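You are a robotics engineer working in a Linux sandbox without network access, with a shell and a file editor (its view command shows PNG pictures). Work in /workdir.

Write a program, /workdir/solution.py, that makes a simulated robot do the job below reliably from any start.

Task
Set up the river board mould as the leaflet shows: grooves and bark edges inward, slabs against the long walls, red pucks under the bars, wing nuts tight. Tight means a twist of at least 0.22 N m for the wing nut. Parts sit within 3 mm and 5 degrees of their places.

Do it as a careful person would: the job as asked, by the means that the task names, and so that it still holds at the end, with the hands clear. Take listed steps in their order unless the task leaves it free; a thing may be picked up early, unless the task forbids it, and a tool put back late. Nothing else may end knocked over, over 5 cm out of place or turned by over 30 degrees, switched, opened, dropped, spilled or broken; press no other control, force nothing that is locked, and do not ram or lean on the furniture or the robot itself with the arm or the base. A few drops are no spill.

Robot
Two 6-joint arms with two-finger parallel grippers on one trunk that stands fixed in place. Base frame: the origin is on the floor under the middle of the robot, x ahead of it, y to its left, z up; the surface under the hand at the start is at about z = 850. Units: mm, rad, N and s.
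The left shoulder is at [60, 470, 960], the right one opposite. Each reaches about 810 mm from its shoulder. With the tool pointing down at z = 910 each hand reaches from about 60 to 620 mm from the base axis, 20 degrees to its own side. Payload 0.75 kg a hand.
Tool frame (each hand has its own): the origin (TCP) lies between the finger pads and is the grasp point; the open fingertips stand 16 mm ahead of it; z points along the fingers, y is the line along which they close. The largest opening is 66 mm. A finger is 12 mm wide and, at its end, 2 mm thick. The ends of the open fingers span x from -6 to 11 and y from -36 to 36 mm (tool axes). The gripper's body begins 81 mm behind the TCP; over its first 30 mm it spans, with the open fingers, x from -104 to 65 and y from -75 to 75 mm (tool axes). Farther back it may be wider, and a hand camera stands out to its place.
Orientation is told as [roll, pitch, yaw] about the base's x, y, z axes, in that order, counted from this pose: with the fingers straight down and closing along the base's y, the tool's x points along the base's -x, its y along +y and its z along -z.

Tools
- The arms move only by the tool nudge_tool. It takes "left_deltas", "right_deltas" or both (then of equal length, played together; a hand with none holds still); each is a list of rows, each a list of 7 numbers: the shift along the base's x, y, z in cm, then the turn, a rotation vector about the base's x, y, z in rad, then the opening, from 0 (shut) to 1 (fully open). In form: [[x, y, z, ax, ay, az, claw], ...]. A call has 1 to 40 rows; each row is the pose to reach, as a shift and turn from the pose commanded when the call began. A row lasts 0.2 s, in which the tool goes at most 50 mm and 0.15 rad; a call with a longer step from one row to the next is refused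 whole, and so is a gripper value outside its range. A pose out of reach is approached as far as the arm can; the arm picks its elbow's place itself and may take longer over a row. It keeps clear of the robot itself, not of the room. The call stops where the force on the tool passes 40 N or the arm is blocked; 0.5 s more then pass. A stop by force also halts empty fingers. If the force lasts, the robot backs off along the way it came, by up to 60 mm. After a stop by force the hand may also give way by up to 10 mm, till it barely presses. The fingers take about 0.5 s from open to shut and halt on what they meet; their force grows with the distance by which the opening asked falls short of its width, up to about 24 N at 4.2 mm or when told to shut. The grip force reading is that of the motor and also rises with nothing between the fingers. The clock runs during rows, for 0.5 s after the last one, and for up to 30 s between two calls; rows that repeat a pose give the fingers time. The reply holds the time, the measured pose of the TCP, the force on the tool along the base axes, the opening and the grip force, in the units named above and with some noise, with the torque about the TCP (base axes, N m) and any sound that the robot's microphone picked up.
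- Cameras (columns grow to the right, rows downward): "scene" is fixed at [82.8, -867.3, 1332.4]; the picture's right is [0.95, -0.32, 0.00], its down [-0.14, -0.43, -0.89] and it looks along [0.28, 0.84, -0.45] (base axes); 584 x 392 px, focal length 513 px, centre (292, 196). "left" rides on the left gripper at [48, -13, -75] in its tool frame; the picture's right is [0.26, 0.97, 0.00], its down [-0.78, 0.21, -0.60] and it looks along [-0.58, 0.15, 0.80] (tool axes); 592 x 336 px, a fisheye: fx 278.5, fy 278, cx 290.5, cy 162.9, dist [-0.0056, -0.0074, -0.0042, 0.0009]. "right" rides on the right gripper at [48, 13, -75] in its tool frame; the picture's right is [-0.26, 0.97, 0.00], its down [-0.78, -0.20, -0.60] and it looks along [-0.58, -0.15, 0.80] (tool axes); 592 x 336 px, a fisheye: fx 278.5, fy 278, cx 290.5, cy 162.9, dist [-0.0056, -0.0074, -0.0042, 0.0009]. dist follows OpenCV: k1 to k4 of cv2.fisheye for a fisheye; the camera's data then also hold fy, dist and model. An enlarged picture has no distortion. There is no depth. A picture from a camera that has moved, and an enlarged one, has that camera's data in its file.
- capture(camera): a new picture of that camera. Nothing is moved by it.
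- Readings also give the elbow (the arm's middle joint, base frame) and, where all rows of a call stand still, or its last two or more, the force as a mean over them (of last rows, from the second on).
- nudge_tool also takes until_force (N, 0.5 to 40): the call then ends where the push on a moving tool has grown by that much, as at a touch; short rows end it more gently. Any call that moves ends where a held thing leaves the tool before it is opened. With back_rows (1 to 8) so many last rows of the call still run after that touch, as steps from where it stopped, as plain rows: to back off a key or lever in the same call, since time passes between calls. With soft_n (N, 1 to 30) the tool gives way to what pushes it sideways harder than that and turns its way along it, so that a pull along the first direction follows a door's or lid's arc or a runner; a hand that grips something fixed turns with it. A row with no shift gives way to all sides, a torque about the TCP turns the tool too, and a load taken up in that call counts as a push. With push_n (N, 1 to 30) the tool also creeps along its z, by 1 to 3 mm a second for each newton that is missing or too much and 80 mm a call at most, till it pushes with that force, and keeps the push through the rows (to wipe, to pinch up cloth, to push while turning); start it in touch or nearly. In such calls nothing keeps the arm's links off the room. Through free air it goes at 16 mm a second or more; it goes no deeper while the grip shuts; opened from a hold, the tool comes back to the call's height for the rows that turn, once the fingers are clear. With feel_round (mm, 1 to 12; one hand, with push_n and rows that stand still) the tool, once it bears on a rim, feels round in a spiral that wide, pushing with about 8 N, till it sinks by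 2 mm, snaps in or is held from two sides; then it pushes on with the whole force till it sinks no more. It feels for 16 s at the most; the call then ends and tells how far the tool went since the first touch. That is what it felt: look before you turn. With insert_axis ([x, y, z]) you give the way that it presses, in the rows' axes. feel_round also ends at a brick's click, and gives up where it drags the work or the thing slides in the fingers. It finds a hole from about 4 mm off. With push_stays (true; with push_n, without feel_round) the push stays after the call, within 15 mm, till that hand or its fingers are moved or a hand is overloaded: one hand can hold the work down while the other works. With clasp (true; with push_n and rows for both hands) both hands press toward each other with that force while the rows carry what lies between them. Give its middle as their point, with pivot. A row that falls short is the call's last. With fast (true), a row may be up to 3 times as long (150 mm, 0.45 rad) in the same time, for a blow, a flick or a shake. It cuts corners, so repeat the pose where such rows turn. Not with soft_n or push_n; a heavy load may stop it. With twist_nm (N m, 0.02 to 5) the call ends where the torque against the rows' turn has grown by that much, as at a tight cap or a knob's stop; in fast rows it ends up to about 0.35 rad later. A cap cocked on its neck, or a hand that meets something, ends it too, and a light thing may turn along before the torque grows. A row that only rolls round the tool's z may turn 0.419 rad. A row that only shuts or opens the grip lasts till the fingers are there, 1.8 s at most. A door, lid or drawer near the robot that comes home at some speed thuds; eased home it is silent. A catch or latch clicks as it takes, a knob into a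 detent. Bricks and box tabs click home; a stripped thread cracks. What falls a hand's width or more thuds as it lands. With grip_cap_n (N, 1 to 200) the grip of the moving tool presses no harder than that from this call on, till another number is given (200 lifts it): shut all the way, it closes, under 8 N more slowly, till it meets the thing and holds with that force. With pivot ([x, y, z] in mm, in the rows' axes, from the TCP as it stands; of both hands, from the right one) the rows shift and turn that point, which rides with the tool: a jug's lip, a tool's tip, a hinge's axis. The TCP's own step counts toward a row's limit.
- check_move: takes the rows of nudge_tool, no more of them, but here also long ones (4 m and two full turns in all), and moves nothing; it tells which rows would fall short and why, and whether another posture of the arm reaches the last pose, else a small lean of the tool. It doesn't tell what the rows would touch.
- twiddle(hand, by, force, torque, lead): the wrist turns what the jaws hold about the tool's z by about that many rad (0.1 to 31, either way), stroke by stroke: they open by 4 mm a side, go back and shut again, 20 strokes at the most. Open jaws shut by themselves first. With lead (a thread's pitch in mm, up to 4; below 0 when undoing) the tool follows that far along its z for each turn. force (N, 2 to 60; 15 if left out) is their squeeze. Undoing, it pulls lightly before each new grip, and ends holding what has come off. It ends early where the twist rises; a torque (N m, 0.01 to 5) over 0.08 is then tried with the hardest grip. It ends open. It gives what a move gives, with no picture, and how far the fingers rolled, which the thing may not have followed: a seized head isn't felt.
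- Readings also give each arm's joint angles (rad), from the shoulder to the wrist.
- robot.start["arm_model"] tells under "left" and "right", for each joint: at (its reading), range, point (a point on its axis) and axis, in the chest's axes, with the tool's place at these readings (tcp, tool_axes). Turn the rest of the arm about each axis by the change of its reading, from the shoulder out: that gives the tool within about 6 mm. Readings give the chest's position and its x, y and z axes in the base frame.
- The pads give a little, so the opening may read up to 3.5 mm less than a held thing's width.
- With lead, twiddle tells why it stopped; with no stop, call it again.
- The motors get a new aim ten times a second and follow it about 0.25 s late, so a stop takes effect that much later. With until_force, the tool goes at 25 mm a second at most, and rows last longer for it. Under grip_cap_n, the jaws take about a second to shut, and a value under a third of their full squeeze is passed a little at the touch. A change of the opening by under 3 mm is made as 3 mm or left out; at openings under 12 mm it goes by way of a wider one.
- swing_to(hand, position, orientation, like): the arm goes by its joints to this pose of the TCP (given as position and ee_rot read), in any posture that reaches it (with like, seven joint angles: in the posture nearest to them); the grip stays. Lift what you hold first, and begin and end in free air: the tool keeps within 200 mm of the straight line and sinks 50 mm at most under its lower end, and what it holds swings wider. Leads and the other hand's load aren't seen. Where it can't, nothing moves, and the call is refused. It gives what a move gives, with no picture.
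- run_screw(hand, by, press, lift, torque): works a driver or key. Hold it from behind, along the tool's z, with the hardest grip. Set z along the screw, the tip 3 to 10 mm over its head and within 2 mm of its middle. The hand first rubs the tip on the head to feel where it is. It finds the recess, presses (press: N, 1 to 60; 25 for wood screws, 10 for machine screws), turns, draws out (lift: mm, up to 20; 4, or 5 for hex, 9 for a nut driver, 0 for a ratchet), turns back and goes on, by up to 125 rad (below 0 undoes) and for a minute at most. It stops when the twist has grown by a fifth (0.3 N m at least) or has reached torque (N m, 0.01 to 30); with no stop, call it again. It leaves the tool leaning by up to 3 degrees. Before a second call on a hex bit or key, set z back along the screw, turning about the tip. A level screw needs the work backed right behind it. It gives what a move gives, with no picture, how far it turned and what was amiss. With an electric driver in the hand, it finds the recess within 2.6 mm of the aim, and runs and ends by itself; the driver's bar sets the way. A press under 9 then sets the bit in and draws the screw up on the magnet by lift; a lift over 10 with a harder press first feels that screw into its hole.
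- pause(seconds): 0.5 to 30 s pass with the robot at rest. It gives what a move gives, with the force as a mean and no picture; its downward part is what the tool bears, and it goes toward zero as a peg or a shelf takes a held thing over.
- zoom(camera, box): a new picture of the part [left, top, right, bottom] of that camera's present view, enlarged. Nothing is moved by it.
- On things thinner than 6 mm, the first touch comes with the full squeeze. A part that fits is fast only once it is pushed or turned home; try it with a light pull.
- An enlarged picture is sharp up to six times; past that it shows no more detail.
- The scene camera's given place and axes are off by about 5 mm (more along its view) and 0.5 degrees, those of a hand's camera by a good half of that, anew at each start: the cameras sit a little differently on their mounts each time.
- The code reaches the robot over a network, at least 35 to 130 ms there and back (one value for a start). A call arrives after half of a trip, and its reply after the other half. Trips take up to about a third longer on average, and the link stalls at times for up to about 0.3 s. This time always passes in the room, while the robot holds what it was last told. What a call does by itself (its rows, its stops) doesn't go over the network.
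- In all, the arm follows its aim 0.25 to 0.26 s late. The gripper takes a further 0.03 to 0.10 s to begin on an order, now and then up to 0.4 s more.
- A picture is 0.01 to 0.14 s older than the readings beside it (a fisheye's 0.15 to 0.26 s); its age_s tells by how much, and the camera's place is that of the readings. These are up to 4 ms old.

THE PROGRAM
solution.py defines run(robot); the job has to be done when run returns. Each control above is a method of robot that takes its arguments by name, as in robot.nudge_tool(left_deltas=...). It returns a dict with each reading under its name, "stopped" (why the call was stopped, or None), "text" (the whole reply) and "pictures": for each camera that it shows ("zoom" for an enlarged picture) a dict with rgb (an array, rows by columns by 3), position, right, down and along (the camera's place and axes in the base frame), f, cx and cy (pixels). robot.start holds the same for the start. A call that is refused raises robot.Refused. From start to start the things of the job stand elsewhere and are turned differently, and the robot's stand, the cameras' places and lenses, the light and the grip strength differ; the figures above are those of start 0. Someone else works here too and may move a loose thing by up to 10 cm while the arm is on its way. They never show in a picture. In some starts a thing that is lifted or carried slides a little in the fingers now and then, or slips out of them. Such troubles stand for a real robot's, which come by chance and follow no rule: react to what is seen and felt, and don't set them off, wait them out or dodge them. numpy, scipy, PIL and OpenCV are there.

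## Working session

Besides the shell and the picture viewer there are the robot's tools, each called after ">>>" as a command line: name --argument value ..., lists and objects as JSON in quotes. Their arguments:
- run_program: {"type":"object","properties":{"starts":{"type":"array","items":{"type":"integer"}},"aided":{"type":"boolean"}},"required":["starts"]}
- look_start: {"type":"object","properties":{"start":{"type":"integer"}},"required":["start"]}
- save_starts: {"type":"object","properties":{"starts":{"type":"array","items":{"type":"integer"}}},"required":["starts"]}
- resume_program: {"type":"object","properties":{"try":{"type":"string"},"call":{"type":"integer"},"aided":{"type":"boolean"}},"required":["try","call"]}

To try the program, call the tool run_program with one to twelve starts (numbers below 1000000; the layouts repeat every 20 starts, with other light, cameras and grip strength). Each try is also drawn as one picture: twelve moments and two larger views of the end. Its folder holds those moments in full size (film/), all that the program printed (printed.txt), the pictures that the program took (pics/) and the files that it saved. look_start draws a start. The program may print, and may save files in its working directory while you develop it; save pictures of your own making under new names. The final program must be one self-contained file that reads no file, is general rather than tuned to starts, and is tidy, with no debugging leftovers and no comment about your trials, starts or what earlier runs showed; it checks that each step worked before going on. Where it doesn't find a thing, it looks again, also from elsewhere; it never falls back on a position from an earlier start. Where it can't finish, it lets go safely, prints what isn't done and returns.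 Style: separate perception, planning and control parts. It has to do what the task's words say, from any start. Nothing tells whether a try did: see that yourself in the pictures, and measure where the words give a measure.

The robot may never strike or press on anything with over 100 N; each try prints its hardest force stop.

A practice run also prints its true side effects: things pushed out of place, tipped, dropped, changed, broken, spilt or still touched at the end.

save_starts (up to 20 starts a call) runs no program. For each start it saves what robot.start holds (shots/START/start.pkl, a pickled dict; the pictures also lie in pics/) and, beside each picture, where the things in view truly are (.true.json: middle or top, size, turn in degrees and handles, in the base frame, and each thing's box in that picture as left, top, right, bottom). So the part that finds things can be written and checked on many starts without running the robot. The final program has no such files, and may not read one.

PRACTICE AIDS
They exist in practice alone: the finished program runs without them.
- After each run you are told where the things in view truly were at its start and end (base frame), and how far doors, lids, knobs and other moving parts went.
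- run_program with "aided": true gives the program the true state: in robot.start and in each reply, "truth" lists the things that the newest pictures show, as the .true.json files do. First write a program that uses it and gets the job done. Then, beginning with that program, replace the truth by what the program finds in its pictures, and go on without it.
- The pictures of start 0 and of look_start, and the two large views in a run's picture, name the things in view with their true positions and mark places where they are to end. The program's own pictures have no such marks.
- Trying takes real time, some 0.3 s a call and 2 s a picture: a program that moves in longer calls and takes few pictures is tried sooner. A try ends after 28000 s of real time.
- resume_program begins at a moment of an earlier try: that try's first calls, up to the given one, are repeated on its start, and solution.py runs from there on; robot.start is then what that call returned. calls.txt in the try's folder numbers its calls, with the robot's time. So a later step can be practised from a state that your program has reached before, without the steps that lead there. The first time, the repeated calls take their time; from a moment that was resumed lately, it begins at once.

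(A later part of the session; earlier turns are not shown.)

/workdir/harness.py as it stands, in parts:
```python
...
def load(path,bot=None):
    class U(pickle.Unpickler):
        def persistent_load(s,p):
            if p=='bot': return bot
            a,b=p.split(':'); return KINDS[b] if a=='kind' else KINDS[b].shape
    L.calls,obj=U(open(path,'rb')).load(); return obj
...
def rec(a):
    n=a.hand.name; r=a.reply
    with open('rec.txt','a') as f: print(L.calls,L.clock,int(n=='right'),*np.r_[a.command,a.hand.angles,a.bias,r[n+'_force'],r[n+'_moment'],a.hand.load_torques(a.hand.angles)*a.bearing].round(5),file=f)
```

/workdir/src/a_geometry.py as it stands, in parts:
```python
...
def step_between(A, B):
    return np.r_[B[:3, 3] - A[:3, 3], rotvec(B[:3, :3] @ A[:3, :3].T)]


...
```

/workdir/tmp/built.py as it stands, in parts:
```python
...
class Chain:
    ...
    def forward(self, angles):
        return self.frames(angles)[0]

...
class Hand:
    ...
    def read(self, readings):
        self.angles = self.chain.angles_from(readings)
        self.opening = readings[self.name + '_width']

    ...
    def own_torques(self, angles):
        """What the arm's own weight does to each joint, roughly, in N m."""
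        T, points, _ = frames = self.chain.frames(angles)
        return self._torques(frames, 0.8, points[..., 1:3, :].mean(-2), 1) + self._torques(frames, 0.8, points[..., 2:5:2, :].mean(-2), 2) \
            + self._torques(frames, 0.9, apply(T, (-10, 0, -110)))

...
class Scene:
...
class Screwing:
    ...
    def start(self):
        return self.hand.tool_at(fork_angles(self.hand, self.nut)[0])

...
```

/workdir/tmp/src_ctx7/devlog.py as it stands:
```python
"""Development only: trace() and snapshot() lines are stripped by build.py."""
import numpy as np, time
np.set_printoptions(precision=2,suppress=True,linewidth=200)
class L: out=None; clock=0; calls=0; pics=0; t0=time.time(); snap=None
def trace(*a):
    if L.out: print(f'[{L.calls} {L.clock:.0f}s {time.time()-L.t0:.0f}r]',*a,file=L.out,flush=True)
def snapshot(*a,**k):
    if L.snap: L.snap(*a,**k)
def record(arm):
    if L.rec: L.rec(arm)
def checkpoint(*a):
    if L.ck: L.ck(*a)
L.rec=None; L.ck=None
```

```bash
cd /workdir; ./rc 034_start21 826 890 | grep " 0 cmd" | awk 'NR%2==1' | cut -c1-150; W=150 ./lr 034_start21 790 852 "home [1-9]\| CK \|seek\|slips\| fit " | sed 's/the force on the tool.*//' | head -70
```

```text
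826 0 cmd -0.75 -0.63 0.54 -0.03 1.31 -1.95 | ang -0.76 -0.58 0.51 -0.01 1.34 -1.96 | bias 8 -17 61 -22 -42 10 | F 2 -1 -1
828 0 cmd -0.75 -0.63 0.54 -0.03 1.31 -1.86 | ang -0.76 -0.59 0.51 -0.01 1.34 -1.87 | bias 8 -16 56 -22 -39 10 | F 2 -1 0
831 0 cmd -0.75 -0.62 0.54 -0.03 1.31 -2.01 | ang -0.76 -0.59 0.50 -0.01 1.35 -2.02 | bias 8 -14 54 -22 -40 10 | F -0 0 -0
833 0 cmd -0.75 -0.62 0.54 -0.03 1.31 -1.86 | ang -0.75 -0.58 0.51 -0.00 1.35 -1.86 | bias 8 -12 53 -23 -39 11 | F -5 4 -3
837 0 cmd -0.75 -0.61 0.48 -0.03 1.36 -1.84 | ang -0.76 -0.57 0.42 -0.01 1.41 -1.85 | bias 9 -18 64 -23 -45 10 | F 3 -3 2
840 0 cmd -0.75 -0.62 0.54 -0.03 1.31 -1.84 | ang -0.76 -0.58 0.51 -0.01 1.34 -1.85 | bias 8 -15 56 -23 -38 10 | F 6 -6 2
842 0 cmd -0.75 -0.62 0.53 -0.03 1.31 -1.84 | ang -0.76 -0.58 0.50 -0.01 1.35 -1.85 | bias 8 -14 48 -23 -35 11 | F 3 -2 1
844 0 cmd -0.75 -0.62 0.53 -0.03 1.31 -1.87 | ang -0.75 -0.58 0.50 -0.00 1.35 -1.86 | bias 8 -13 46 -23 -34 11 | F -5 6 -3
848 0 cmd -0.75 -0.59 0.54 -0.04 1.30 -0.65 | ang -0.76 -0.59 0.55 -0.02 1.29 -0.65 | bias 8 -14 49 -23 -37 11 | F -5 6 -3
852 0 cmd -0.75 -0.61 0.41 -0.04 1.42 -0.65 | ang -0.76 -0.58 0.36 -0.02 1.44 -0.66 | bias 8 -5 47 -23 -22 13 | F -4 4 -3
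854 0 cmd -0.84 -1.07 0.87 -0.01 1.67 -0.87 | ang -0.86 -1.04 0.82 0.01 1.70 -0.88 | bias 8 -10 48 -24 -21 13 | F 5 -6 5
858 0 cmd -0.82 -0.96 0.71 -0.00 1.28 -2.14 | ang -0.83 -0.89 0.58 0.03 1.39 -2.16 | bias 10 -8 51 -29 -25 14 | F -2 3 -2
864 0 cmd -0.85 -0.72 0.71 0.27 1.16 2.43 | ang -0.84 -0.65 0.58 0.24 1.27 2.47 | bias -5 -45 138 32 -113 -41 | F -1 -1 -2
867 0 cmd -0.85 -1.05 0.86 0.06 1.28 -0.90 | ang -0.86 -1.01 0.81 0.10 1.30 -0.92 | bias -5 -45 148 34 -123 -43 | F 3 -2 1
872 0 cmd -0.75 -0.63 0.52 -0.05 1.29 -0.30 | ang -0.75 -0.62 0.51 -0.04 1.29 -0.31 | bias 12 -35 98 -36 -77 23 | F 7 -7 2
875 0 cmd -0.76 -0.59 0.52 -0.02 1.30 -0.28 | ang -0.76 -0.60 0.52 -0.01 1.30 -0.28 | bias 3 16 21 -13 -7 7 | F -8 9 -3
877 0 cmd -0.76 -0.59 0.51 -0.02 1.30 1.91 | ang -0.75 -0.54 0.38 -0.06 1.42 1.90 | bias 3 21 14 -12 -3 6 | F -12 8 -1
880 0 cmd -0.76 -0.61 0.37 0.00 1.49 -1.91 | ang -0.77 -0.45 0.03 0.04 1.70 -1.91 | bias 3 21 14 -12 -3 6 | F 0 -1 0
885 0 cmd -0.76 -0.58 0.40 -0.00 1.45 -2.05 | ang -0.78 -0.48 0.08 0.06 1.69 -1.82 | bias 13 -59 212 -43 -157 -133 | F -3 4 -0
888 0 cmd -0.84 -1.12 1.08 -0.03 1.55 -1.03 | ang -0.77 -0.94 0.89 -0.06 1.40 -1.31 | bias 13 -72 287 -43 -149 -144 | F 4 -4 2
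[791 1667s] shut 15.4 16.0 skew 0.1
[793 1670s] saw nut 0.82 [0.06 0.26 0.02 -1.31 0.76 1.23]
[793 1670s] release cost 2.0622088628292783
[795 1678s] saw nut 0.77 [0.07 -0.04 -0.13 0.31 -0.51 0.06]
[797 1681s] saw nut 0.71 [0.01 0.06 0.1 0.04 -0.06 0.01]
[797 1681s] home 0 [-0.85 1.51 -10.98 -0.85 1.51 -10.98] 1.0
[801 1686s] misses [-0.18 0.32 -4.45 -0.18 0.32 -4.45]
[802 1687s] misses [-0.48 -0.02 7.5 -0.48 -0.02 7.5]
[803 1694s] STOPPED nudge_tool stopped in row 31 (right hand): 
[803 1694s] !!! SETBACK stopped in row 31 (right hand): 
[815 1726s] refind [0.78, 0.65, 0.57, 0.53, 0.57, 0.53, 0.52, 0.54, 0.55, 0.55, 0.6, 0.78]
[815 1726s] found nut [510.02 35.46 944.] 78.00070855341433 [0. 0. 1.]
[817 1734s] saw nut 0.61 [-0.04 0.17 0. 0. 0. 3.09]
[820 1743s] stroke False False 3.39 6.33
[823 1746s] saw nut 0.68 [-0.48 0.18 -0.05 0. -0. 167.19]
[825 1750s] saw nut 0.75 [0.22 0.14 0.04 -0. -0. -0.11]
[828 1759s] stroke False False 3.24 5.67
[829 1759s] saw nut 0.72 [0.21 0.12 0.12 -0. -0. 8.76]
[829 1759s] home 0 [-0.66 -3.58 2.13] 8.6
[833 1769s] stroke False False 3.31 5.13
[836 1772s] saw nut 0.74 [0.03 -0.11 0.04 0. 0. -0.14]
[838 1775s] saw nut 0.73 [-0.09 0.05 0.03 0. 0. -0.04]
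[839 1777s] home 0 [-0.53 -0.99 4.91] 0.2
[844 1787s] stroke False False 3.12 4.58
[845 1787s] saw nut 0.43 [0.65 -4.55 0.17 0. 0. 10.57]
[845 1787s] home 0 [-4.95 -11.7 3.42] 10.8
[847 1792s] STOPPED nudge_tool stopped in row 8 (left hand): the held thing left the tool; the commanded pose is now the measured one
[848 1794s] stroke True False 1.41 4.47
[851 1797s] !!! SETBACK lost a nut
```

```bash
cd /workdir; cat > tmp/ds2.py <<'E'
import sys; sys.path.insert(0,'/workdir')
from harness import *
from o_job import *
import re
st=pickle.load(open('/workdir/shots/0/start.pkl','rb')); sc=Scene(st)
def D(hand,a,b):
    A,B=hand.chain.forward(a),hand.chain.forward(b); d=step_between(A,B); d[3:]=A[:3,:3].T@d[3:]*1000; return d
for f in sorted(glob.glob('/workdir/runs/034*')):
    r=np.loadtxt(f+'/rec.txt')
    stops=[(int(m[1]),m[2],m[3][:18]) for m in re.finditer(r'\[(\d+) .*STOPPED.*\((\w+) hand\): (.*)',open(f+'/log.txt').read())]
    for c,h,why in stops[:7]:
        hand=sc.hands[h=='right']; q=r[(r[:,2]==(h=='right'))]
        sel=q[q[:,0]>c][:25]; ok=np.r_[False,np.abs(np.diff(sel[:,15:21],axis=0)).max(1)>0]; s=sel[ok]
        if len(s)<3: continue
        d=np.median([D(hand,x[9:15]-hand.own_torques(x[9:15])*OWN_SAG-x[27:33]*COMPLIANCE,x[3:9]) for x in s],0)
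        if abs(d).max()>100: continue
        a=sel[0,9:15]; load=q[q[:,0]<c][-1,27:33]
        print(f[-2:],c,h,why,d.round(0),'own',D(hand,a-hand.own_torques(a)*OWN_SAG,a).round(0),'+load',D(hand,a-hand.own_torques(a)*OWN_SAG-load*COMPLIANCE,a).round(0))
E
python3 tmp/ds2.py; grep -n "" runs/034_start20/calls.txt | sed -n 655,660p
```

```text
20 658 right the torque grew by [ -1.  -2. -11. -20.  18.   6.] own [ -1.  -1. -12. -22.  17.  -0.] +load [ -1.  -1. -12. -22.  17.  -0.]
20 748 right the torque grew by [  0.  -0. -16. -17.  20.  -5.] own [ -1.  -1. -16. -25.  20.   0.] +load [ -1.  -1. -16. -25.  20.   0.]
20 840 left the torque grew by [ -1.   2. -11.  14.  15.   1.] own [-1.  1. -9. 16. 18. -2.] +load [-1.  1. -9. 16. 18. -2.]
20 955 left the torque grew by [ -1.   2. -10.  24.  18.   2.] own [ -1.   1. -16.  26.  18.  -2.] +load [ -1.   1. -16.  26.  18.  -2.]
21 776 left the torque grew by [ -0.   1. -12. -10.  18.  -2.] own [ -1.   1. -13. -14.  25.  -0.] +load [ -1.   1. -13. -14.  25.  -0.]
21 847 left the held thing lef [ -1.   2. -13.  -1.  37.   1.] own [ -1.   1. -19. -21.  27.  -1.] +load [ -1.   1. -19. -21.  27.  -1.]
22 85 right the force on the t [ -3.  -5. -27.  27. -32.  21.] own [ -2.  -1. -18.  23. -19.  15.] +load [ -3.  -2. -34.  42. -39.  26.]
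24 415 right the held thing lef [ -1.  -1.  -8. -12. -18.  -4.] own [ -1.  -1. -11. -18. -17.  -4.] +load [ -1.  -1. -17. -28. -27.  -6.]
25 119 left the force on the t [ -4.  -0. -29. -32. -26. -18.] own [ -1.   1. -22. -30. -18. -10.] +load [ -2.   1. -41. -57. -36. -17.]
25 123 left the force on the t [ -4.  -0. -28. -34. -26. -18.] own [ -2.   1. -21. -28. -20.  -9.] +load [ -4.   3. -39. -53. -40. -16.]
25 1194 left the torque grew by [ -2.   1. -12.  -4.  25.   1.] own [ -0.   1. -15.  -4.  31.  -0.] +load [ -0.   1. -15.  -4.  31.  -0.]
25 1221 right the force on the t [  1.  -1. -14. -14. -19.  -8.] own [ -0.  -1. -19. -24. -19. -13.] +load [ -0.  -1. -20. -26. -21. -13.]
25 1224 right the arm was blocke [  1.  -1. -15. -19. -21.  -9.] own [ -0.  -0. -17. -24. -19. -12.] +load [ -0.  -0. -18. -25. -20. -12.]
25 1227 right the arm was blocke [  1.  -1. -15. -20. -22.  -9.] own [ -0.  -0. -16. -23. -18. -11.] +load [ -0.  -0. -17. -24. -19. -12.]
25 1230 right the force on the t [  0.  -1. -15. -20. -22.  -9.] own [ -0.  -0. -16. -23. -18. -11.] +load [ -0.  -0. -17. -24. -19. -11.]
32 675 right the held thing lef [ -0.  -1. -12. -14. -15. -10.] own [ -1.  -1. -13. -15. -20. -12.] +load [ -1.  -1. -14. -15. -21. -12.]
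32 829 right the held thing lef [ -1.  -1. -10. -17.  19.  -1.] own [ -1.  -1. -12. -18.  21.  -0.] +load [ -1.  -1. -12. -18.  21.  -0.]
32 973 right the torque grew by [ -0.  -0. -14.  31.   0.  -4.] own [ -0.  -0. -16.  31.  -4.  -2.] +load [ -0.  -0. -16.  31.  -4.  -2.]
32 1006 right the held thing lef [  0.  -1. -16.   7. -27.  -7.] own [ -0.  -1. -18.   6. -33.  -2.] +load [ -0.  -1. -19.   6. -35.  -2.]
32 1056 left the held thing lef [ -1.   2. -10.  17.  -3.  -2.] own [ -1.   1. -10.  22.  -8.   1.] +load [ -1.   1. -10.  22.  -8.   1.]
32 1119 right the force on the t [ -0.  -1. -15. -12. -18.  -8.] own [ -0.  -1. -21. -18. -26. -17.] +load [ -0.  -1. -23. -19. -28. -18.]
32 1121 right the held thing lef [ -0.  -1. -15. -12. -18.  -8.] own [ -1.  -1. -20. -17. -26. -15.] +load [ -1.  -1. -22. -18. -28. -16.]
655:655 1237.3 s nudge_tool
656:656 1237.4 s zoom
657:657 1240.0 s nudge_tool
658:658 1243.1 s nudge_tool
659:659 1243.9 s nudge_tool
660:660 1244.7 s nudge_tool
```

```bash
cd /workdir && ls && wc -l src/*.py && cat src/j_motion.py
```

```text
__pycache__
ba.py
build.py
dev.py
drive.py
ed.py
exp.py
harness.py
lg
lint.py
lr
mont.py
pics
rc
runs
shots
solution.py
src
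start0
tmp
viz.py
   105 src/a_geometry.py
   179 src/b_shapes.py
   157 src/c_parts.py
   278 src/d_vision.py
    13 src/devlog.py
   100 src/e_arm.py
   264 src/f_scene.py
   247 src/g_search.py
   134 src/h_space.py
   334 src/i_plan.py
   205 src/j_motion.py
    63 src/k_survey.py
   344 src/l_work.py
   132 src/m_refind.py
    94 src/n_nuts.py
   180 src/o_job.py
  2829 total
from i_plan import *
# ======================================================================================
# Control 1: moving one arm and taking its pictures
# ======================================================================================

DEAD_BAND = np.array([3.0, 17.0, 4.0, 3.0, 6.0, 3.0]) * 1e-3
SLACK = np.array([0.6, 1.0, 1.0, 1.5, 1.5, 2.0]) * 1e-3
OWN_SAG = np.array([0.0, 2.8, 1.5, 0.0, 7.0, 0.0]) * 1e-3
COMPLIANCE = np.array([8.5, 10.0, 5.0, 8.0, 10.0, 10.0]) * 1e-3
MOST_ROWS = 40


class Setback(Exception):
    """A step didn't work, and has to be planned anew."""


def row_lengths(chain, path):
    """The steps along a path of joint angles, as shares of what one row may do."""
    poses = chain.forward(np.array(path))
    turns = Rotation.from_matrix(poses[1:, :3, :3] @ np.swapaxes(poses[:-1, :3, :3], 1, 2)).magnitude()
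    rolls = ~np.diff(path, axis=0)[:, :5].any(1)
    return np.maximum(np.linalg.norm(np.diff(poses[:, :3, 3], axis=0), axis=1) / 50, turns / np.where(rolls, 0.41, 0.15))


def paced(chain, path, speed):
    """Rows of joint angles along a path, easing in and out. Speed is the share of a row's limit.
    A stretched arm goes slower, as its force reading is easily upset."""
    slowness = np.maximum(speed / np.maximum(1.25 * path[1:, 2] ** 2, 0.12), 1)
    travelled = np.r_[0, np.cumsum(row_lengths(chain, path) * slowness + 1e-6)]
    for count in itertools.count(1):
        pace = np.minimum(np.minimum(np.arange(count), np.arange(count)[::-1]) + 1, 3)
        if pace.max() / pace.sum() * travelled[-1] <= speed:
            stations = np.cumsum(pace) / pace.sum() * travelled[-1]
            return np.array([np.interp(stations, travelled, column) for column in path.T]).T


class Arm:
    """The joints rest anywhere within a dead band round their command, so the command leads
    each joint by the band on the side that it is to move to. It also makes up for a load that it bears."""

    def __init__(self, robot, scene, hand):
        self.robot, self.scene, self.hand, self.chain = robot, scene, hand, hand.chain
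        self.bias, self.claw, self.bearing, self.reply, self.parked = np.zeros(6), 1.0, False, robot.start, False
        self.resync(hand.angles + self.offsets(hand.angles))

    def offsets(self, angles):
        """By how much the command has to differ from the angles at which the arm is to rest."""
        return self.bias - self.hand.own_torques(angles) * OWN_SAG - self.hand.load_torques(angles) * COMPLIANCE * self.bearing

    def resync(self, command):
        """Start afresh from where the arm rests under a command."""
        self.command, self.aim, self.side, self.doubt = command, self.hand.angles, np.zeros(6), 0.005 ** 2

    def take(self, reply):
        self.reply = reply
        for hand in self.scene.hands:
            hand.read(reply)
        self.scene.follow_hands()
        return reply['stopped']

    def send(self, commands, **options):
        """Play commanded joint angles as rows. Returns whether a stop that the options ask for came."""
        self.parked, path = False, np.array([self.command, *commands])
        poses = self.chain.forward(path)
        poses = [poses[0]] + [blend(A, B, share) for A, B, length in zip(poses, poses[1:], row_lengths(self.chain, path))
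                              for share in np.linspace(0, 1, int(length * 1.03) + 2)[1:]]
        for first in range(0, len(poses) - 1, MOST_ROWS):
            deltas = [[*(step_between(poses[first], T) * np.repeat([0.1, 1], 3)).tolist(), float(self.claw)]
                      for T in poses[first + 1:first + 1 + MOST_ROWS]]
            if self.take(self.robot.nudge_tool(**{self.hand.name + '_deltas': deltas}, **options)):
                self.resync(self.hand.angles)
                if not options:
                    raise Setback(self.reply['stopped'])
                return True
        self.command = path[-1]
        record(self)
        return False

    def follow(self, rows, free=True, hold=1, **options):
        """Lead the joints through rows of wanted angles. A free move teaches the arm its bias and
        ends in the middle of the dead band, where nothing creeps. Other moves go on from the last aim."""
        rows = np.array(rows)
        turning = start = self.hand.angles if free else self.aim
        offsets, leads = self.offsets(rows), []
        for row in rows:
            moving = np.abs(row - turning) > SLACK
            self.side, turning = np.where(moving, np.sign(row - turning), self.side), np.where(moving, row, turning)
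            leads.append(DEAD_BAND * self.side)
        commands = list(rows + offsets + leads)
        if self.send(commands + commands[-1:] * hold + [commands[-1] - 0.8 * leads[-1]] * free, **options):
            return True
        self.aim = rows[-1]
        if free:
            self.doubt += (0.003 * norm(rows[-1] - start)) ** 2 + 0.001 ** 2
            gain = self.doubt / (self.doubt + 0.003 ** 2)
            learned = gain * (rows[-1] - self.hand.angles)
            self.bias, self.doubt = self.bias + learned, self.doubt * (1 - gain)
            self.aim, self.side = rows[-1] - learned + 0.2 * leads[-1], np.zeros(6)
        return False

    def glide(self, path, speed=0.7, **options):
        """Go along a path of joint angles."""
        path = [self.hand.angles if options.get('free', True) else self.aim, *path]
        dense = np.vstack([np.linspace(a, b, int(norm(b - a) / 0.05) + 2)[:-1] for a, b in zip(path, path[1:])] + path[-1:])
        return self.follow(paced(self.chain, dense, speed), **options)

    def through(self, poses, speed=0.2, **options):
        """Take the tool straight from pose to pose."""
        path, start = [], self.hand.tool if options.get('free', True) else self.hand.tool_at(self.aim)
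        for T in poses:
            step = step_between(start, T)
            path += list(stepped(start, np.linspace(0, 1, int(norm(step * np.repeat([1, 150], 3)) / 15) + 2)[1:, None] * step))
            start = T
        return self.glide(self.reachable(np.array(path)), speed, **options)

    def dip(self, depth):
        """Lower the tool by the shoulder alone, which keeps it best in line."""
        self.follow([self.aim + np.eye(6)[1] * depth / norm((self.hand.tool[:3, 3] - self.chain.shoulder)[:2])], free=False, hold=2)

    def roll(self, angle, step=0.39, wait=0, **options):
        """Turn the tool about its own axis by the last joint alone, after so many rows for the fingers."""
        turns = np.outer(np.r_[np.zeros(wait), np.linspace(0, angle, int(abs(angle) / step) + 2)[1:]], np.eye(6)[5])
        self.aim = self.aim + turns[-1]
        return self.send(self.command + turns, **options)

    def slide(self, direction, most, lag=3.5, first=2.5):
        """Go on in a direction till the tool stays behind its aim, as at a touch. Returns how far the aim went."""
        start, origin = self.hand.tool_at(self.aim), self.hand.tool[:3, 3]
        for way in np.arange(max(first, lag), most + lag + 2.5, 2.5):
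            self.through([shifted(start, direction * way)], 0.1, free=False)
            gone = (self.hand.tool[:3, 3] - origin) @ direction
            trace('      slide', way, round(gone, 1))
            if way - gone > lag:
                break
        way = min(way, gone + 1.5)
        self.through([shifted(start, direction * way)], 0.1, free=False)
        return way

    def relax(self):
        """Stop pressing on what the tool touches."""
        self.aim, self.side = self.hand.angles, np.zeros(6)
        self.follow([self.aim], free=False)

    def reachable(self, T):
        """Joint angles for tool poses, kept within the joints' ranges."""
        return np.clip(self.hand.angles + wrap(self.hand.angles_for(T) - self.hand.angles), *self.chain.limits)

    def rise(self, height, speed=0.2, **options):
        return self.glide(raised_angles(self.hand, np.tile(self.hand.angles, (4, 1)), np.linspace(0, height, 5)[1:]), speed, **options)

    def misses(self, T, points):
        """How far points of the tool are from where they would be with the tool at T."""
        return apply(T, points) - apply(self.hand.tool, points)

    def home_in(self, T, tolerance, points=TIP[None], height=1.5, tries=6):
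        """Correct until points of the tool are over their places at the pose T. Returns False if
        something keeps the tool from coming down."""
        bias, unmade, misses = self.bias, 0, self.misses(T, points)
        for attempt in range(tries):
            slack, turn = 1 + attempt / tries / 2, norm(step_between(self.hand.tool, T)[3:])
            trace('      home', attempt, misses.ravel(), round(turn / DEG, 1))
            if np.linalg.norm(misses[:, :2], axis=1).max() < tolerance * slack and np.abs(misses[:, 2]).max() < height * slack \
                    and turn < 1.2 * DEG * slack:
                break
            self.follow([self.reachable(T)])
            wanted, misses = -misses[:, 2].mean(), self.misses(T, points)
            unmade = unmade + wanted if -misses[:, 2].mean() > max(0.8 * wanted, height) else 0
            if unmade > 12:
                self.bias = bias
                self.relax()
                return False
        return True

    @property
    def twist(self):
        """The torque with which the tool turns something clockwise about its own axis."""
        return -np.dot(self.reply[self.hand.name + '_moment'], self.hand.tool[:3, 2])

    def set_opening(self, opening, **options):
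        self.claw = np.clip(opening / FULL_OPENING, 0, 1)
        return self.send([self.command] * 2, **options)

    def shoot_wide(self):
        return Shot(self.hand, self.robot.zoom(camera=self.hand.name, box=[100, 0, 492, 220])['pictures']['zoom'])

    def shoot(self, points, least=130):
        """An enlarged picture that shows these points, at least so many pixels to each side."""
        lens, local = self.hand.lens, apply(inv(self.hand.tool @ self.hand.mount), np.atleast_2d(points))
        off_axis = np.arctan2(np.linalg.norm(local[:, :2], axis=1), local[:, 2])
        size = np.array(lens['rgb'].shape[1::-1])
        pixels = np.clip(unit(local[:, :2]) * off_axis[:, None] * lens['f'] + [lens['cx'], lens['cy']],
                         [size[0] * 0.15, 0], [size[0] * 0.85, size[1]])
        middle = (pixels.min(0) + pixels.max(0)) / 2
        half = np.maximum(np.ptp(pixels, axis=0) / 2 + 10, least)
        box = np.r_[np.maximum(middle - half, 0), np.minimum(middle + half, size)]
        reply = self.robot.zoom(camera=self.hand.name, box=box.tolist())
        return Shot(self.hand, reply['pictures']['zoom'])

    @property
    def parking(self):
        return self.chain.inverse(pose(self.chain.shoulder * [1, 1.02, 1] + [200, 0, 140], TOOL_DOWN))

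    def park(self, path=()):
        self.glide([*path, self.parking])
        self.parked = True
```

```bash
cd /workdir && cat src/e_arm.py && cat src/f_scene.py
```

```text
from d_vision import *
# ======================================================================================
# Arm kinematics. Joint angles are told in one convention for both arms: waist, shoulder
# and elbow (positive pitches down), forearm roll, wrist pitch, wrist roll.
# ======================================================================================

JOINTS = [0, 1, 3, 4, 5, 6]
JOINT_AXES = [2, 1, 1, 0, 1, 0]
FLANGE = rot(-EY * np.pi / 2) @ TOOL_DOWN
LEAST_BEND = 0.27


def axis_turns(axis, angles):
    """Rotation matrices about x, y or z (axis 0, 1 or 2) for an array of angles."""
    R = np.zeros((*np.shape(angles), 3, 3))
    i, j = (axis + 1) % 3, (axis + 2) % 3
    R[..., axis, axis] = 1
    R[..., i, i] = R[..., j, j] = np.cos(angles)
    R[..., j, i] = np.sin(angles)
    R[..., i, j] = -R[..., j, i]
    return R


def pose_from_readings(readings, hand):
    return pose(readings[hand + '_position'],
                Rotation.from_euler('xyz', readings[hand + '_ee_rot']).as_matrix() @ TOOL_DOWN)


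def pose_from_picture(picture):
    axes = np.c_[picture['right'], picture['down'], picture['along']]
    return pose(picture['position'], Rotation.from_matrix(axes).as_matrix())


class Chain:
    """An arm as its readings tell it: two links and a spherical wrist."""

    def __init__(self, start, hand):
        model, self.hand = start['arm_model'][hand], hand
        chest = pose(start['chest position'], np.array(start['chest axes']).T)
        points = apply(chest, np.array(model['point'])[JOINTS])
        tool = chest @ pose(model['tcp'], Rotation.from_matrix(np.array(model['tool_axes']).T).as_matrix())
        self.shoulder = points[1]
        self.lengths = [0, norm(points[2] - points[1]), norm(points[4] - points[2]), 0, 0, norm(tool[:3, 3] - points[4])]
        self.home, self.read_home = self.inverse(tool), np.array(model['at'])[JOINTS]
        axes = np.array(model['axis'])[JOINTS] @ chest[:3, :3].T
        self.signs = np.sign((self.frames(self.home)[2] * axes).sum(1))
        self.limits = np.sort(self.converted(np.array(model['range'])[JOINTS].T), 0)
        self.limits[0, 2], self.limits[0, 4] = LEAST_BEND, 0.2

    def converted(self, read):
        return self.home + self.signs * (read - self.read_home)

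    def frames(self, angles):
        """The tool's pose, and each joint's point and axis."""
        R, at, points, axes = np.eye(3), np.broadcast_to(self.shoulder, (*angles.shape[:-1], 3)), [], []
        for i, (axis, length) in enumerate(zip(JOINT_AXES, self.lengths)):
            R = R @ axis_turns(axis, angles[..., i])
            points.append(at)
            axes.append(R[..., axis])
            at = at + R[..., 0] * length
        T = np.tile(np.eye(4), (*angles.shape[:-1], 1, 1))
        T[..., :3, :3], T[..., :3, 3] = R @ FLANGE, at
        return T, np.stack(points, -2), np.stack(axes, -2)

    def forward(self, angles):
        return self.frames(angles)[0]

    def jacobian(self, angles):
        T, points, axes = self.frames(angles)
        return np.c_[np.cross(axes, T[:3, 3] - points), axes].T

    def wrist(self, T):
        """The wrist's place relative to the shoulder."""
        return T[..., :3, 3] - self.lengths[5] * T[..., :3, 2] - self.shoulder

    def inverse(self, T):
        """Joint angles for tool poses. Out of reach the elbow's bend is negative."""
        upper, fore = self.lengths[1:3]
        wrist = self.wrist(T)
        cosine = ((wrist ** 2).sum(-1) - upper ** 2 - fore ** 2) / (2 * upper * fore)
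        bend = np.arccos(np.clip(cosine, -1, 1))
        waist = np.arctan2(wrist[..., 1], wrist[..., 0])
        shoulder = -np.arctan2(wrist[..., 2], np.hypot(wrist[..., 0], wrist[..., 1])) \
            - np.arctan2(fore * np.sin(bend), upper + fore * np.cos(bend))
        R = np.swapaxes(axis_turns(2, waist) @ axis_turns(1, shoulder + bend), -1, -2) @ T[..., :3, :3] @ FLANGE.T
        return np.stack([waist, shoulder, np.where(cosine > 1, 1 - cosine, bend),
                         np.arctan2(R[..., 1, 0], -R[..., 2, 0]), np.arccos(np.clip(R[..., 0, 0], -1, 1)),
                         np.arctan2(R[..., 0, 1], R[..., 0, 2])], -1)

    def room(self, angles):
        """How far the joint nearest to its limit is from it."""
        return np.minimum(angles - self.limits[0], self.limits[1] - angles).min(-1)

    def angles_from(self, readings):
        """The joint angles that agree best with the joint readings and the tool's pose."""
        angles = self.converted(np.array(readings[self.hand + '_joint angles'])[JOINTS])
        weights = np.repeat([1 / 0.1, 1 / 0.001], 3)
        rates = self.jacobian(angles) * weights[:, None]
        misses = step_between(self.forward(angles), pose_from_readings(readings, self.hand)) * weights
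        return angles + np.linalg.solve(rates.T @ rates + np.eye(6) / 0.0007 ** 2, rates.T @ misses)
from e_arm import *
# ======================================================================================
# Perception 2: one Kalman filter over the errors of both arms and the poses of all parts
# ======================================================================================


class Hand:
    """Where an arm's tool and camera truly are: its chain, corrected by estimated errors."""

    JOINT, BASE, WRIST, MOUNT, DRIFT = (slice(a, b) for a, b in ((0, 22), (22, 25), (25, 31), (31, 37), (37, 43)))
    DRIFT_SPREAD = spread(0.35, 0.1)
    PRIOR = block_diag(np.diag((np.r_[1, 1, 1, 2.5, 2.5, 2.5, [0.25] * 6, 0.1, 0.2, 0.4, 0.4, 0.08, 0.15, 0.6, 0.6,
                                      0.25, 0.25] * DEG) ** 2),
                       np.eye(3) * 3.0 ** 2, spread(1.5, 1.0), spread(2.5, 0.3), DRIFT_SPREAD)

    def __init__(self, start, name):
        self.name, self.chain = name, Chain(start, name)
        self.errors = np.zeros(len(self.PRIOR))
        self.given_mount = inv(pose_from_readings(start, name)) @ pose_from_picture(start['pictures'][name])
        self.lens = start['pictures'][name]
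        self.part = None
        self.read(start)
        self.drift_angles = self.angles

    def read(self, readings):
        self.angles = self.chain.angles_from(readings)
        self.opening = readings[self.name + '_width']

    def shift(self, step):
        self.errors = self.errors + step

    def _torques(self, frames, mass, centre, last=5):
        _, points, axes = frames
        return (np.cross(centre[..., None, :] - points, -EZ) * axes).sum(-1) * (np.arange(6) <= last) * mass * 0.00981

    def own_torques(self, angles):
        """What the arm's own weight does to each joint, roughly, in N m."""
        T, points, _ = frames = self.chain.frames(angles)
        return self._torques(frames, 0.8, points[..., 1:3, :].mean(-2), 1) + self._torques(frames, 0.8, points[..., 2:5:2, :].mean(-2), 2) \
            + self._torques(frames, 0.9, apply(T, (-10, 0, -110)))

    def load_torques(self, angles):
        """What the weight of the held part does to each joint, in N m."""
        if not self.part:
            return np.zeros(angles.shape)
        frames = self.chain.frames(angles)
        return self._torques(frames, self.part.kind.mass, apply(frames[0] @ self.part.grip, self.part.shape.centre))

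    def _joint_terms(self, angles):
        """What the joints' errors grow with: offsets, angles, own weight, the load, and play in the wrist."""
        own, load = self.own_torques(angles), self.load_torques(angles)
        causes = [(np.ones(angles.shape), 0, 6), (angles - self.chain.home, 0, 6), (own - [0, 6, 4, 0, 0, 0], 1, 5), (load, 1, 5),
                  (np.tanh((own + load) / 0.1), 3, 5)]
        return np.concatenate([(size[..., None] * np.eye(6))[..., first:end] for size, first, end in causes], -1)

    def fade(self, angles):
        """How much of the error that the last picture left unexplained still holds at these angles."""
        return np.exp(-np.linalg.norm(angles - self.drift_angles, axis=-1) / 0.5)

    def tool_at(self, angles):
        T = self.chain.forward(angles + self._joint_terms(angles) @ self.errors[self.JOINT])
        T = T @ stepped(np.eye(4), self.errors[self.WRIST])
        return stepped(shifted(T, self.errors[self.BASE]), np.multiply.outer(self.fade(angles), self.errors[self.DRIFT]))

    def tool_rates(self, angles):
        terms = self._joint_terms(angles)
        joints = self.chain.jacobian(angles + terms @ self.errors[self.JOINT]) @ terms
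        return np.c_[joints, np.eye(6, 3), own_axes(self.tool_at(angles)), np.zeros((6, 6)), np.eye(6) * self.fade(angles)]

    def angles_for(self, T):
        """The joint readings at which the tool is truly at T."""
        angles = self.chain.inverse(T)
        for _ in range(3):
            angles = self.chain.inverse(T @ inv(self.tool_at(angles)) @ self.chain.forward(angles))
        return angles

    @property
    def tool(self):
        return self.tool_at(self.angles)

    @property
    def mount(self):
        return stepped(self.given_mount, self.errors[self.MOUNT])

    def gripper(self, T=None, opening=None):
        opening = self.opening if opening is None else opening
        return Body('gripper', gripper_shape(round(max(opening, 0), 1)), self.tool if T is None else T)


class Part(Body):
    """A thing of the kit. While a hand holds it, grip is its pose in that tool's frame. Once it is
    in its place, it goes wherever its base goes."""

    def __init__(self, kind, T):
        super().__init__(kind.name, kind.shape, T)
        self.kind, self.hand, self.grip, self.base, self.place = kind, None, None, None, None
        self.setbacks, self.tight = 0, False

    def shift(self, step):
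        if self.hand:
            self.grip = stepped(self.grip, step)
        else:
            self.T = stepped(self.T, step)


class Shot(View):
    """A picture of a hand's camera, with the joint angles at which it was taken."""

    def __init__(self, hand, picture):
        super().__init__(picture, Frame(np.eye(4)))
        self.hand, self.opening, self.angles = hand, hand.opening, hand.angles
        self.refresh()

    def refresh(self):
        tool = self.hand.tool_at(self.angles)
        self.camera.T = tool @ self.hand.mount
        self.screens = [self.hand.gripper(tool, self.opening)]
        return self


class Scene:
    def __init__(self, start):
        self.blocks, self.covariance = {}, np.zeros((0, 0))
        self.hands = [Hand(start, name) for name in ('left', 'right')]
        for hand in self.hands:
            self.reset(hand, Hand.PRIOR)
        self.parts, self.plate, self.board_on_plate = [], None, np.eye(4)

    @property
    def board(self):
        """The frame of the board and the furniture, which is the mould's as long as that stays where it was."""
        return self.plate.T @ self.board_on_plate

    def reset(self, thing, covariance):
        """Forget what was known about a thing's error, or take a new thing in."""
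        if thing not in self.blocks:
            self.blocks[thing] = slice(len(self.covariance), len(self.covariance) + len(covariance))
            self.covariance = block_diag(self.covariance, covariance)
        block = self.blocks[thing]
        self.covariance[block], self.covariance[:, block] = 0, 0
        self.covariance[block, block] = covariance

    def loosen(self, part, covariance, pivot=None):
        """Allow for an unknown step of a part about a pivot, told in the tool's frame if it is held."""
        arm = np.eye(6) if pivot is None else lever(pivot, (part.grip if part.hand else part.T)[:3, 3])
        self.covariance[self.blocks[part], self.blocks[part]] += arm @ covariance @ arm.T

    def loosen_hand(self, hand, covariance):
        self._renew_drift(hand)
        self.covariance[self._drift_block(hand), self._drift_block(hand)] += covariance

    def add(self, part, covariance):
        self.parts.append(part)
        self.reset(part, covariance)
        return part

    def _tool_rates(self, hand, origin):
        rates = np.zeros((6, len(self.covariance)))
        rates[:, self.blocks[hand]] = lever(hand.tool[:3, 3], origin) @ hand.tool_rates(hand.angles)
        return rates

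    def _part_rates(self, part):
        rates = self._tool_rates(part.hand, part.at) if part.hand else np.zeros((6, len(self.covariance)))
        rates[:, self.blocks[part]] = own_axes(part.hand.tool) if part.hand else np.eye(6)
        if part.base:
            rates[:, self.blocks[part.base]] = lever(part.base.at, part.at)
        return rates

    def _redefine(self, part, rates):
        change = np.eye(len(self.covariance))
        change[self.blocks[part]] = rates
        self.covariance = change @ self.covariance @ change.T

    def attach(self, part, hand, grip):
        part.hand, part.grip, part.base, part.place, hand.part = hand, grip, None, None, part
        self.reset(part, spread(0.01, 0.01))
        self.follow_hands()

    def detach(self, part):
        self.follow_hands()
        self._redefine(part, self._part_rates(part))
        part.hand.part = None
        part.hand = part.grip = None

    def set_level(self, part, T):
        """Take it as known that a part has the height and the tilt of T."""
        centre = apply(part.T, part.shape.centre)
        part.T = turned(part.T, rot_between(part.T[:3, :3] @ T[2, :3], EZ), centre)
        part.T = lifted(part.T, apply(T, part.shape.centre)[2] - centre[2])
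        rates = np.zeros((6, len(self.covariance)))
        rates[:, self.blocks[part]] = np.diag([1, 1, 0, 0, 0, 1])
        self._redefine(part, rates)
        self.loosen(part, spread([0, 0, 0.3], [0.15, 0.15, 0]))

    def fix(self, part, base, place, T, play):
        """Take it that a part has been put in a place on its base: at T, give or take the play."""
        part.base, part.place, part.T = base, place, T
        self.reset(part, spread([play, play, 0.25], [0.1, 0.1, 60 * play / part.shape.radius]))

    def free(self, part):
        self._redefine(part, self._part_rates(part))
        part.base = part.place = None

    def remove(self, part):
        if part.hand:
            self.detach(part)
        self.parts.remove(part)

    def follow_hands(self):
        for hand in self.hands:
            if hand.part:
                hand.part.T = hand.tool @ hand.part.grip

    def _drift_block(self, hand):
        return slice(self.blocks[hand].start + Hand.DRIFT.start, self.blocks[hand].start + Hand.DRIFT.stop)

    def _renew_drift(self, hand):
        fade, block = hand.fade(hand.angles), self._drift_block(hand)
        self.covariance[block] *= fade
        self.covariance[:, block] *= fade
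        self.covariance[block, block] += (1 - fade ** 2) * Hand.DRIFT_SPREAD
        hand.errors[Hand.DRIFT] *= fade
        hand.drift_angles = hand.angles

    def catch_up(self, shot):
        """Allow for the hand's way since its last picture. Returns the covariance."""
        self._renew_drift(shot.hand)
        self.follow_hands()
        return self.covariance

    def fit(self, shot, parts=None, fingers=False, wide=False):
        """Fit a shot to the parts and the fingers. Nothing changes until the fit is accepted."""
        hand = shot.hand
        present, hand.angles = hand.angles, shot.angles
        self.catch_up(shot)
        shot.refresh()
        parts = [p for p in (self.parts if parts is None else parts) if shot.shows(apply(p.T, p.shape.cloud)).any()]
        twins = [Body(p.name, p.shape, p.T) for p in parts]
        rates = [self._tool_rates(hand, shot.eye)] + [self._part_rates(p) for p in parts]
        start = self.blocks[hand].start
        rates[0][:, start + Hand.MOUNT.start:start + Hand.MOUNT.stop] = own_axes(hand.tool)
        if fingers:
            twins.append(shot.screens.pop())
            rates.append(self._tool_rates(hand, twins[-1].at))
        rates = np.vstack(rates)
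        flaws = block_diag(spread(0.02, 0.01), *[spread(b.shape.flaw, b.shape.flaw / max(b.shape.radius, 20) / DEG) for b in twins])
        fit = Fit([shot], twins, [shot.camera, *twins], rates @ self.covariance @ rates.T + flaws,
                  [p for p in self.parts if p not in parts])
        fit.gain, fit.twins = self.covariance @ rates.T @ fit.stiffness, dict(zip(parts, twins))
        hand.angles = present
        return (fit.hunt() if wide else fit).settle()

    def accept(self, fit, trust=True):
        """Take a fit's steps over. Without trust they only give a better start for the next fit."""
        change = fit.gain @ fit.strayed()
        for thing, block in self.blocks.items():
            thing.shift(change[block])
        for part in self.parts:
            if part.base:
                part.shift(lever(part.base.at, part.at) @ change[self.blocks[part.base]])
        if trust:
            self.covariance -= fit.gain @ (fit.covariance - np.linalg.inv(fit.information)) @ fit.gain.T
            self.covariance = (self.covariance + self.covariance.T) / 2
        self.follow_hands()
```

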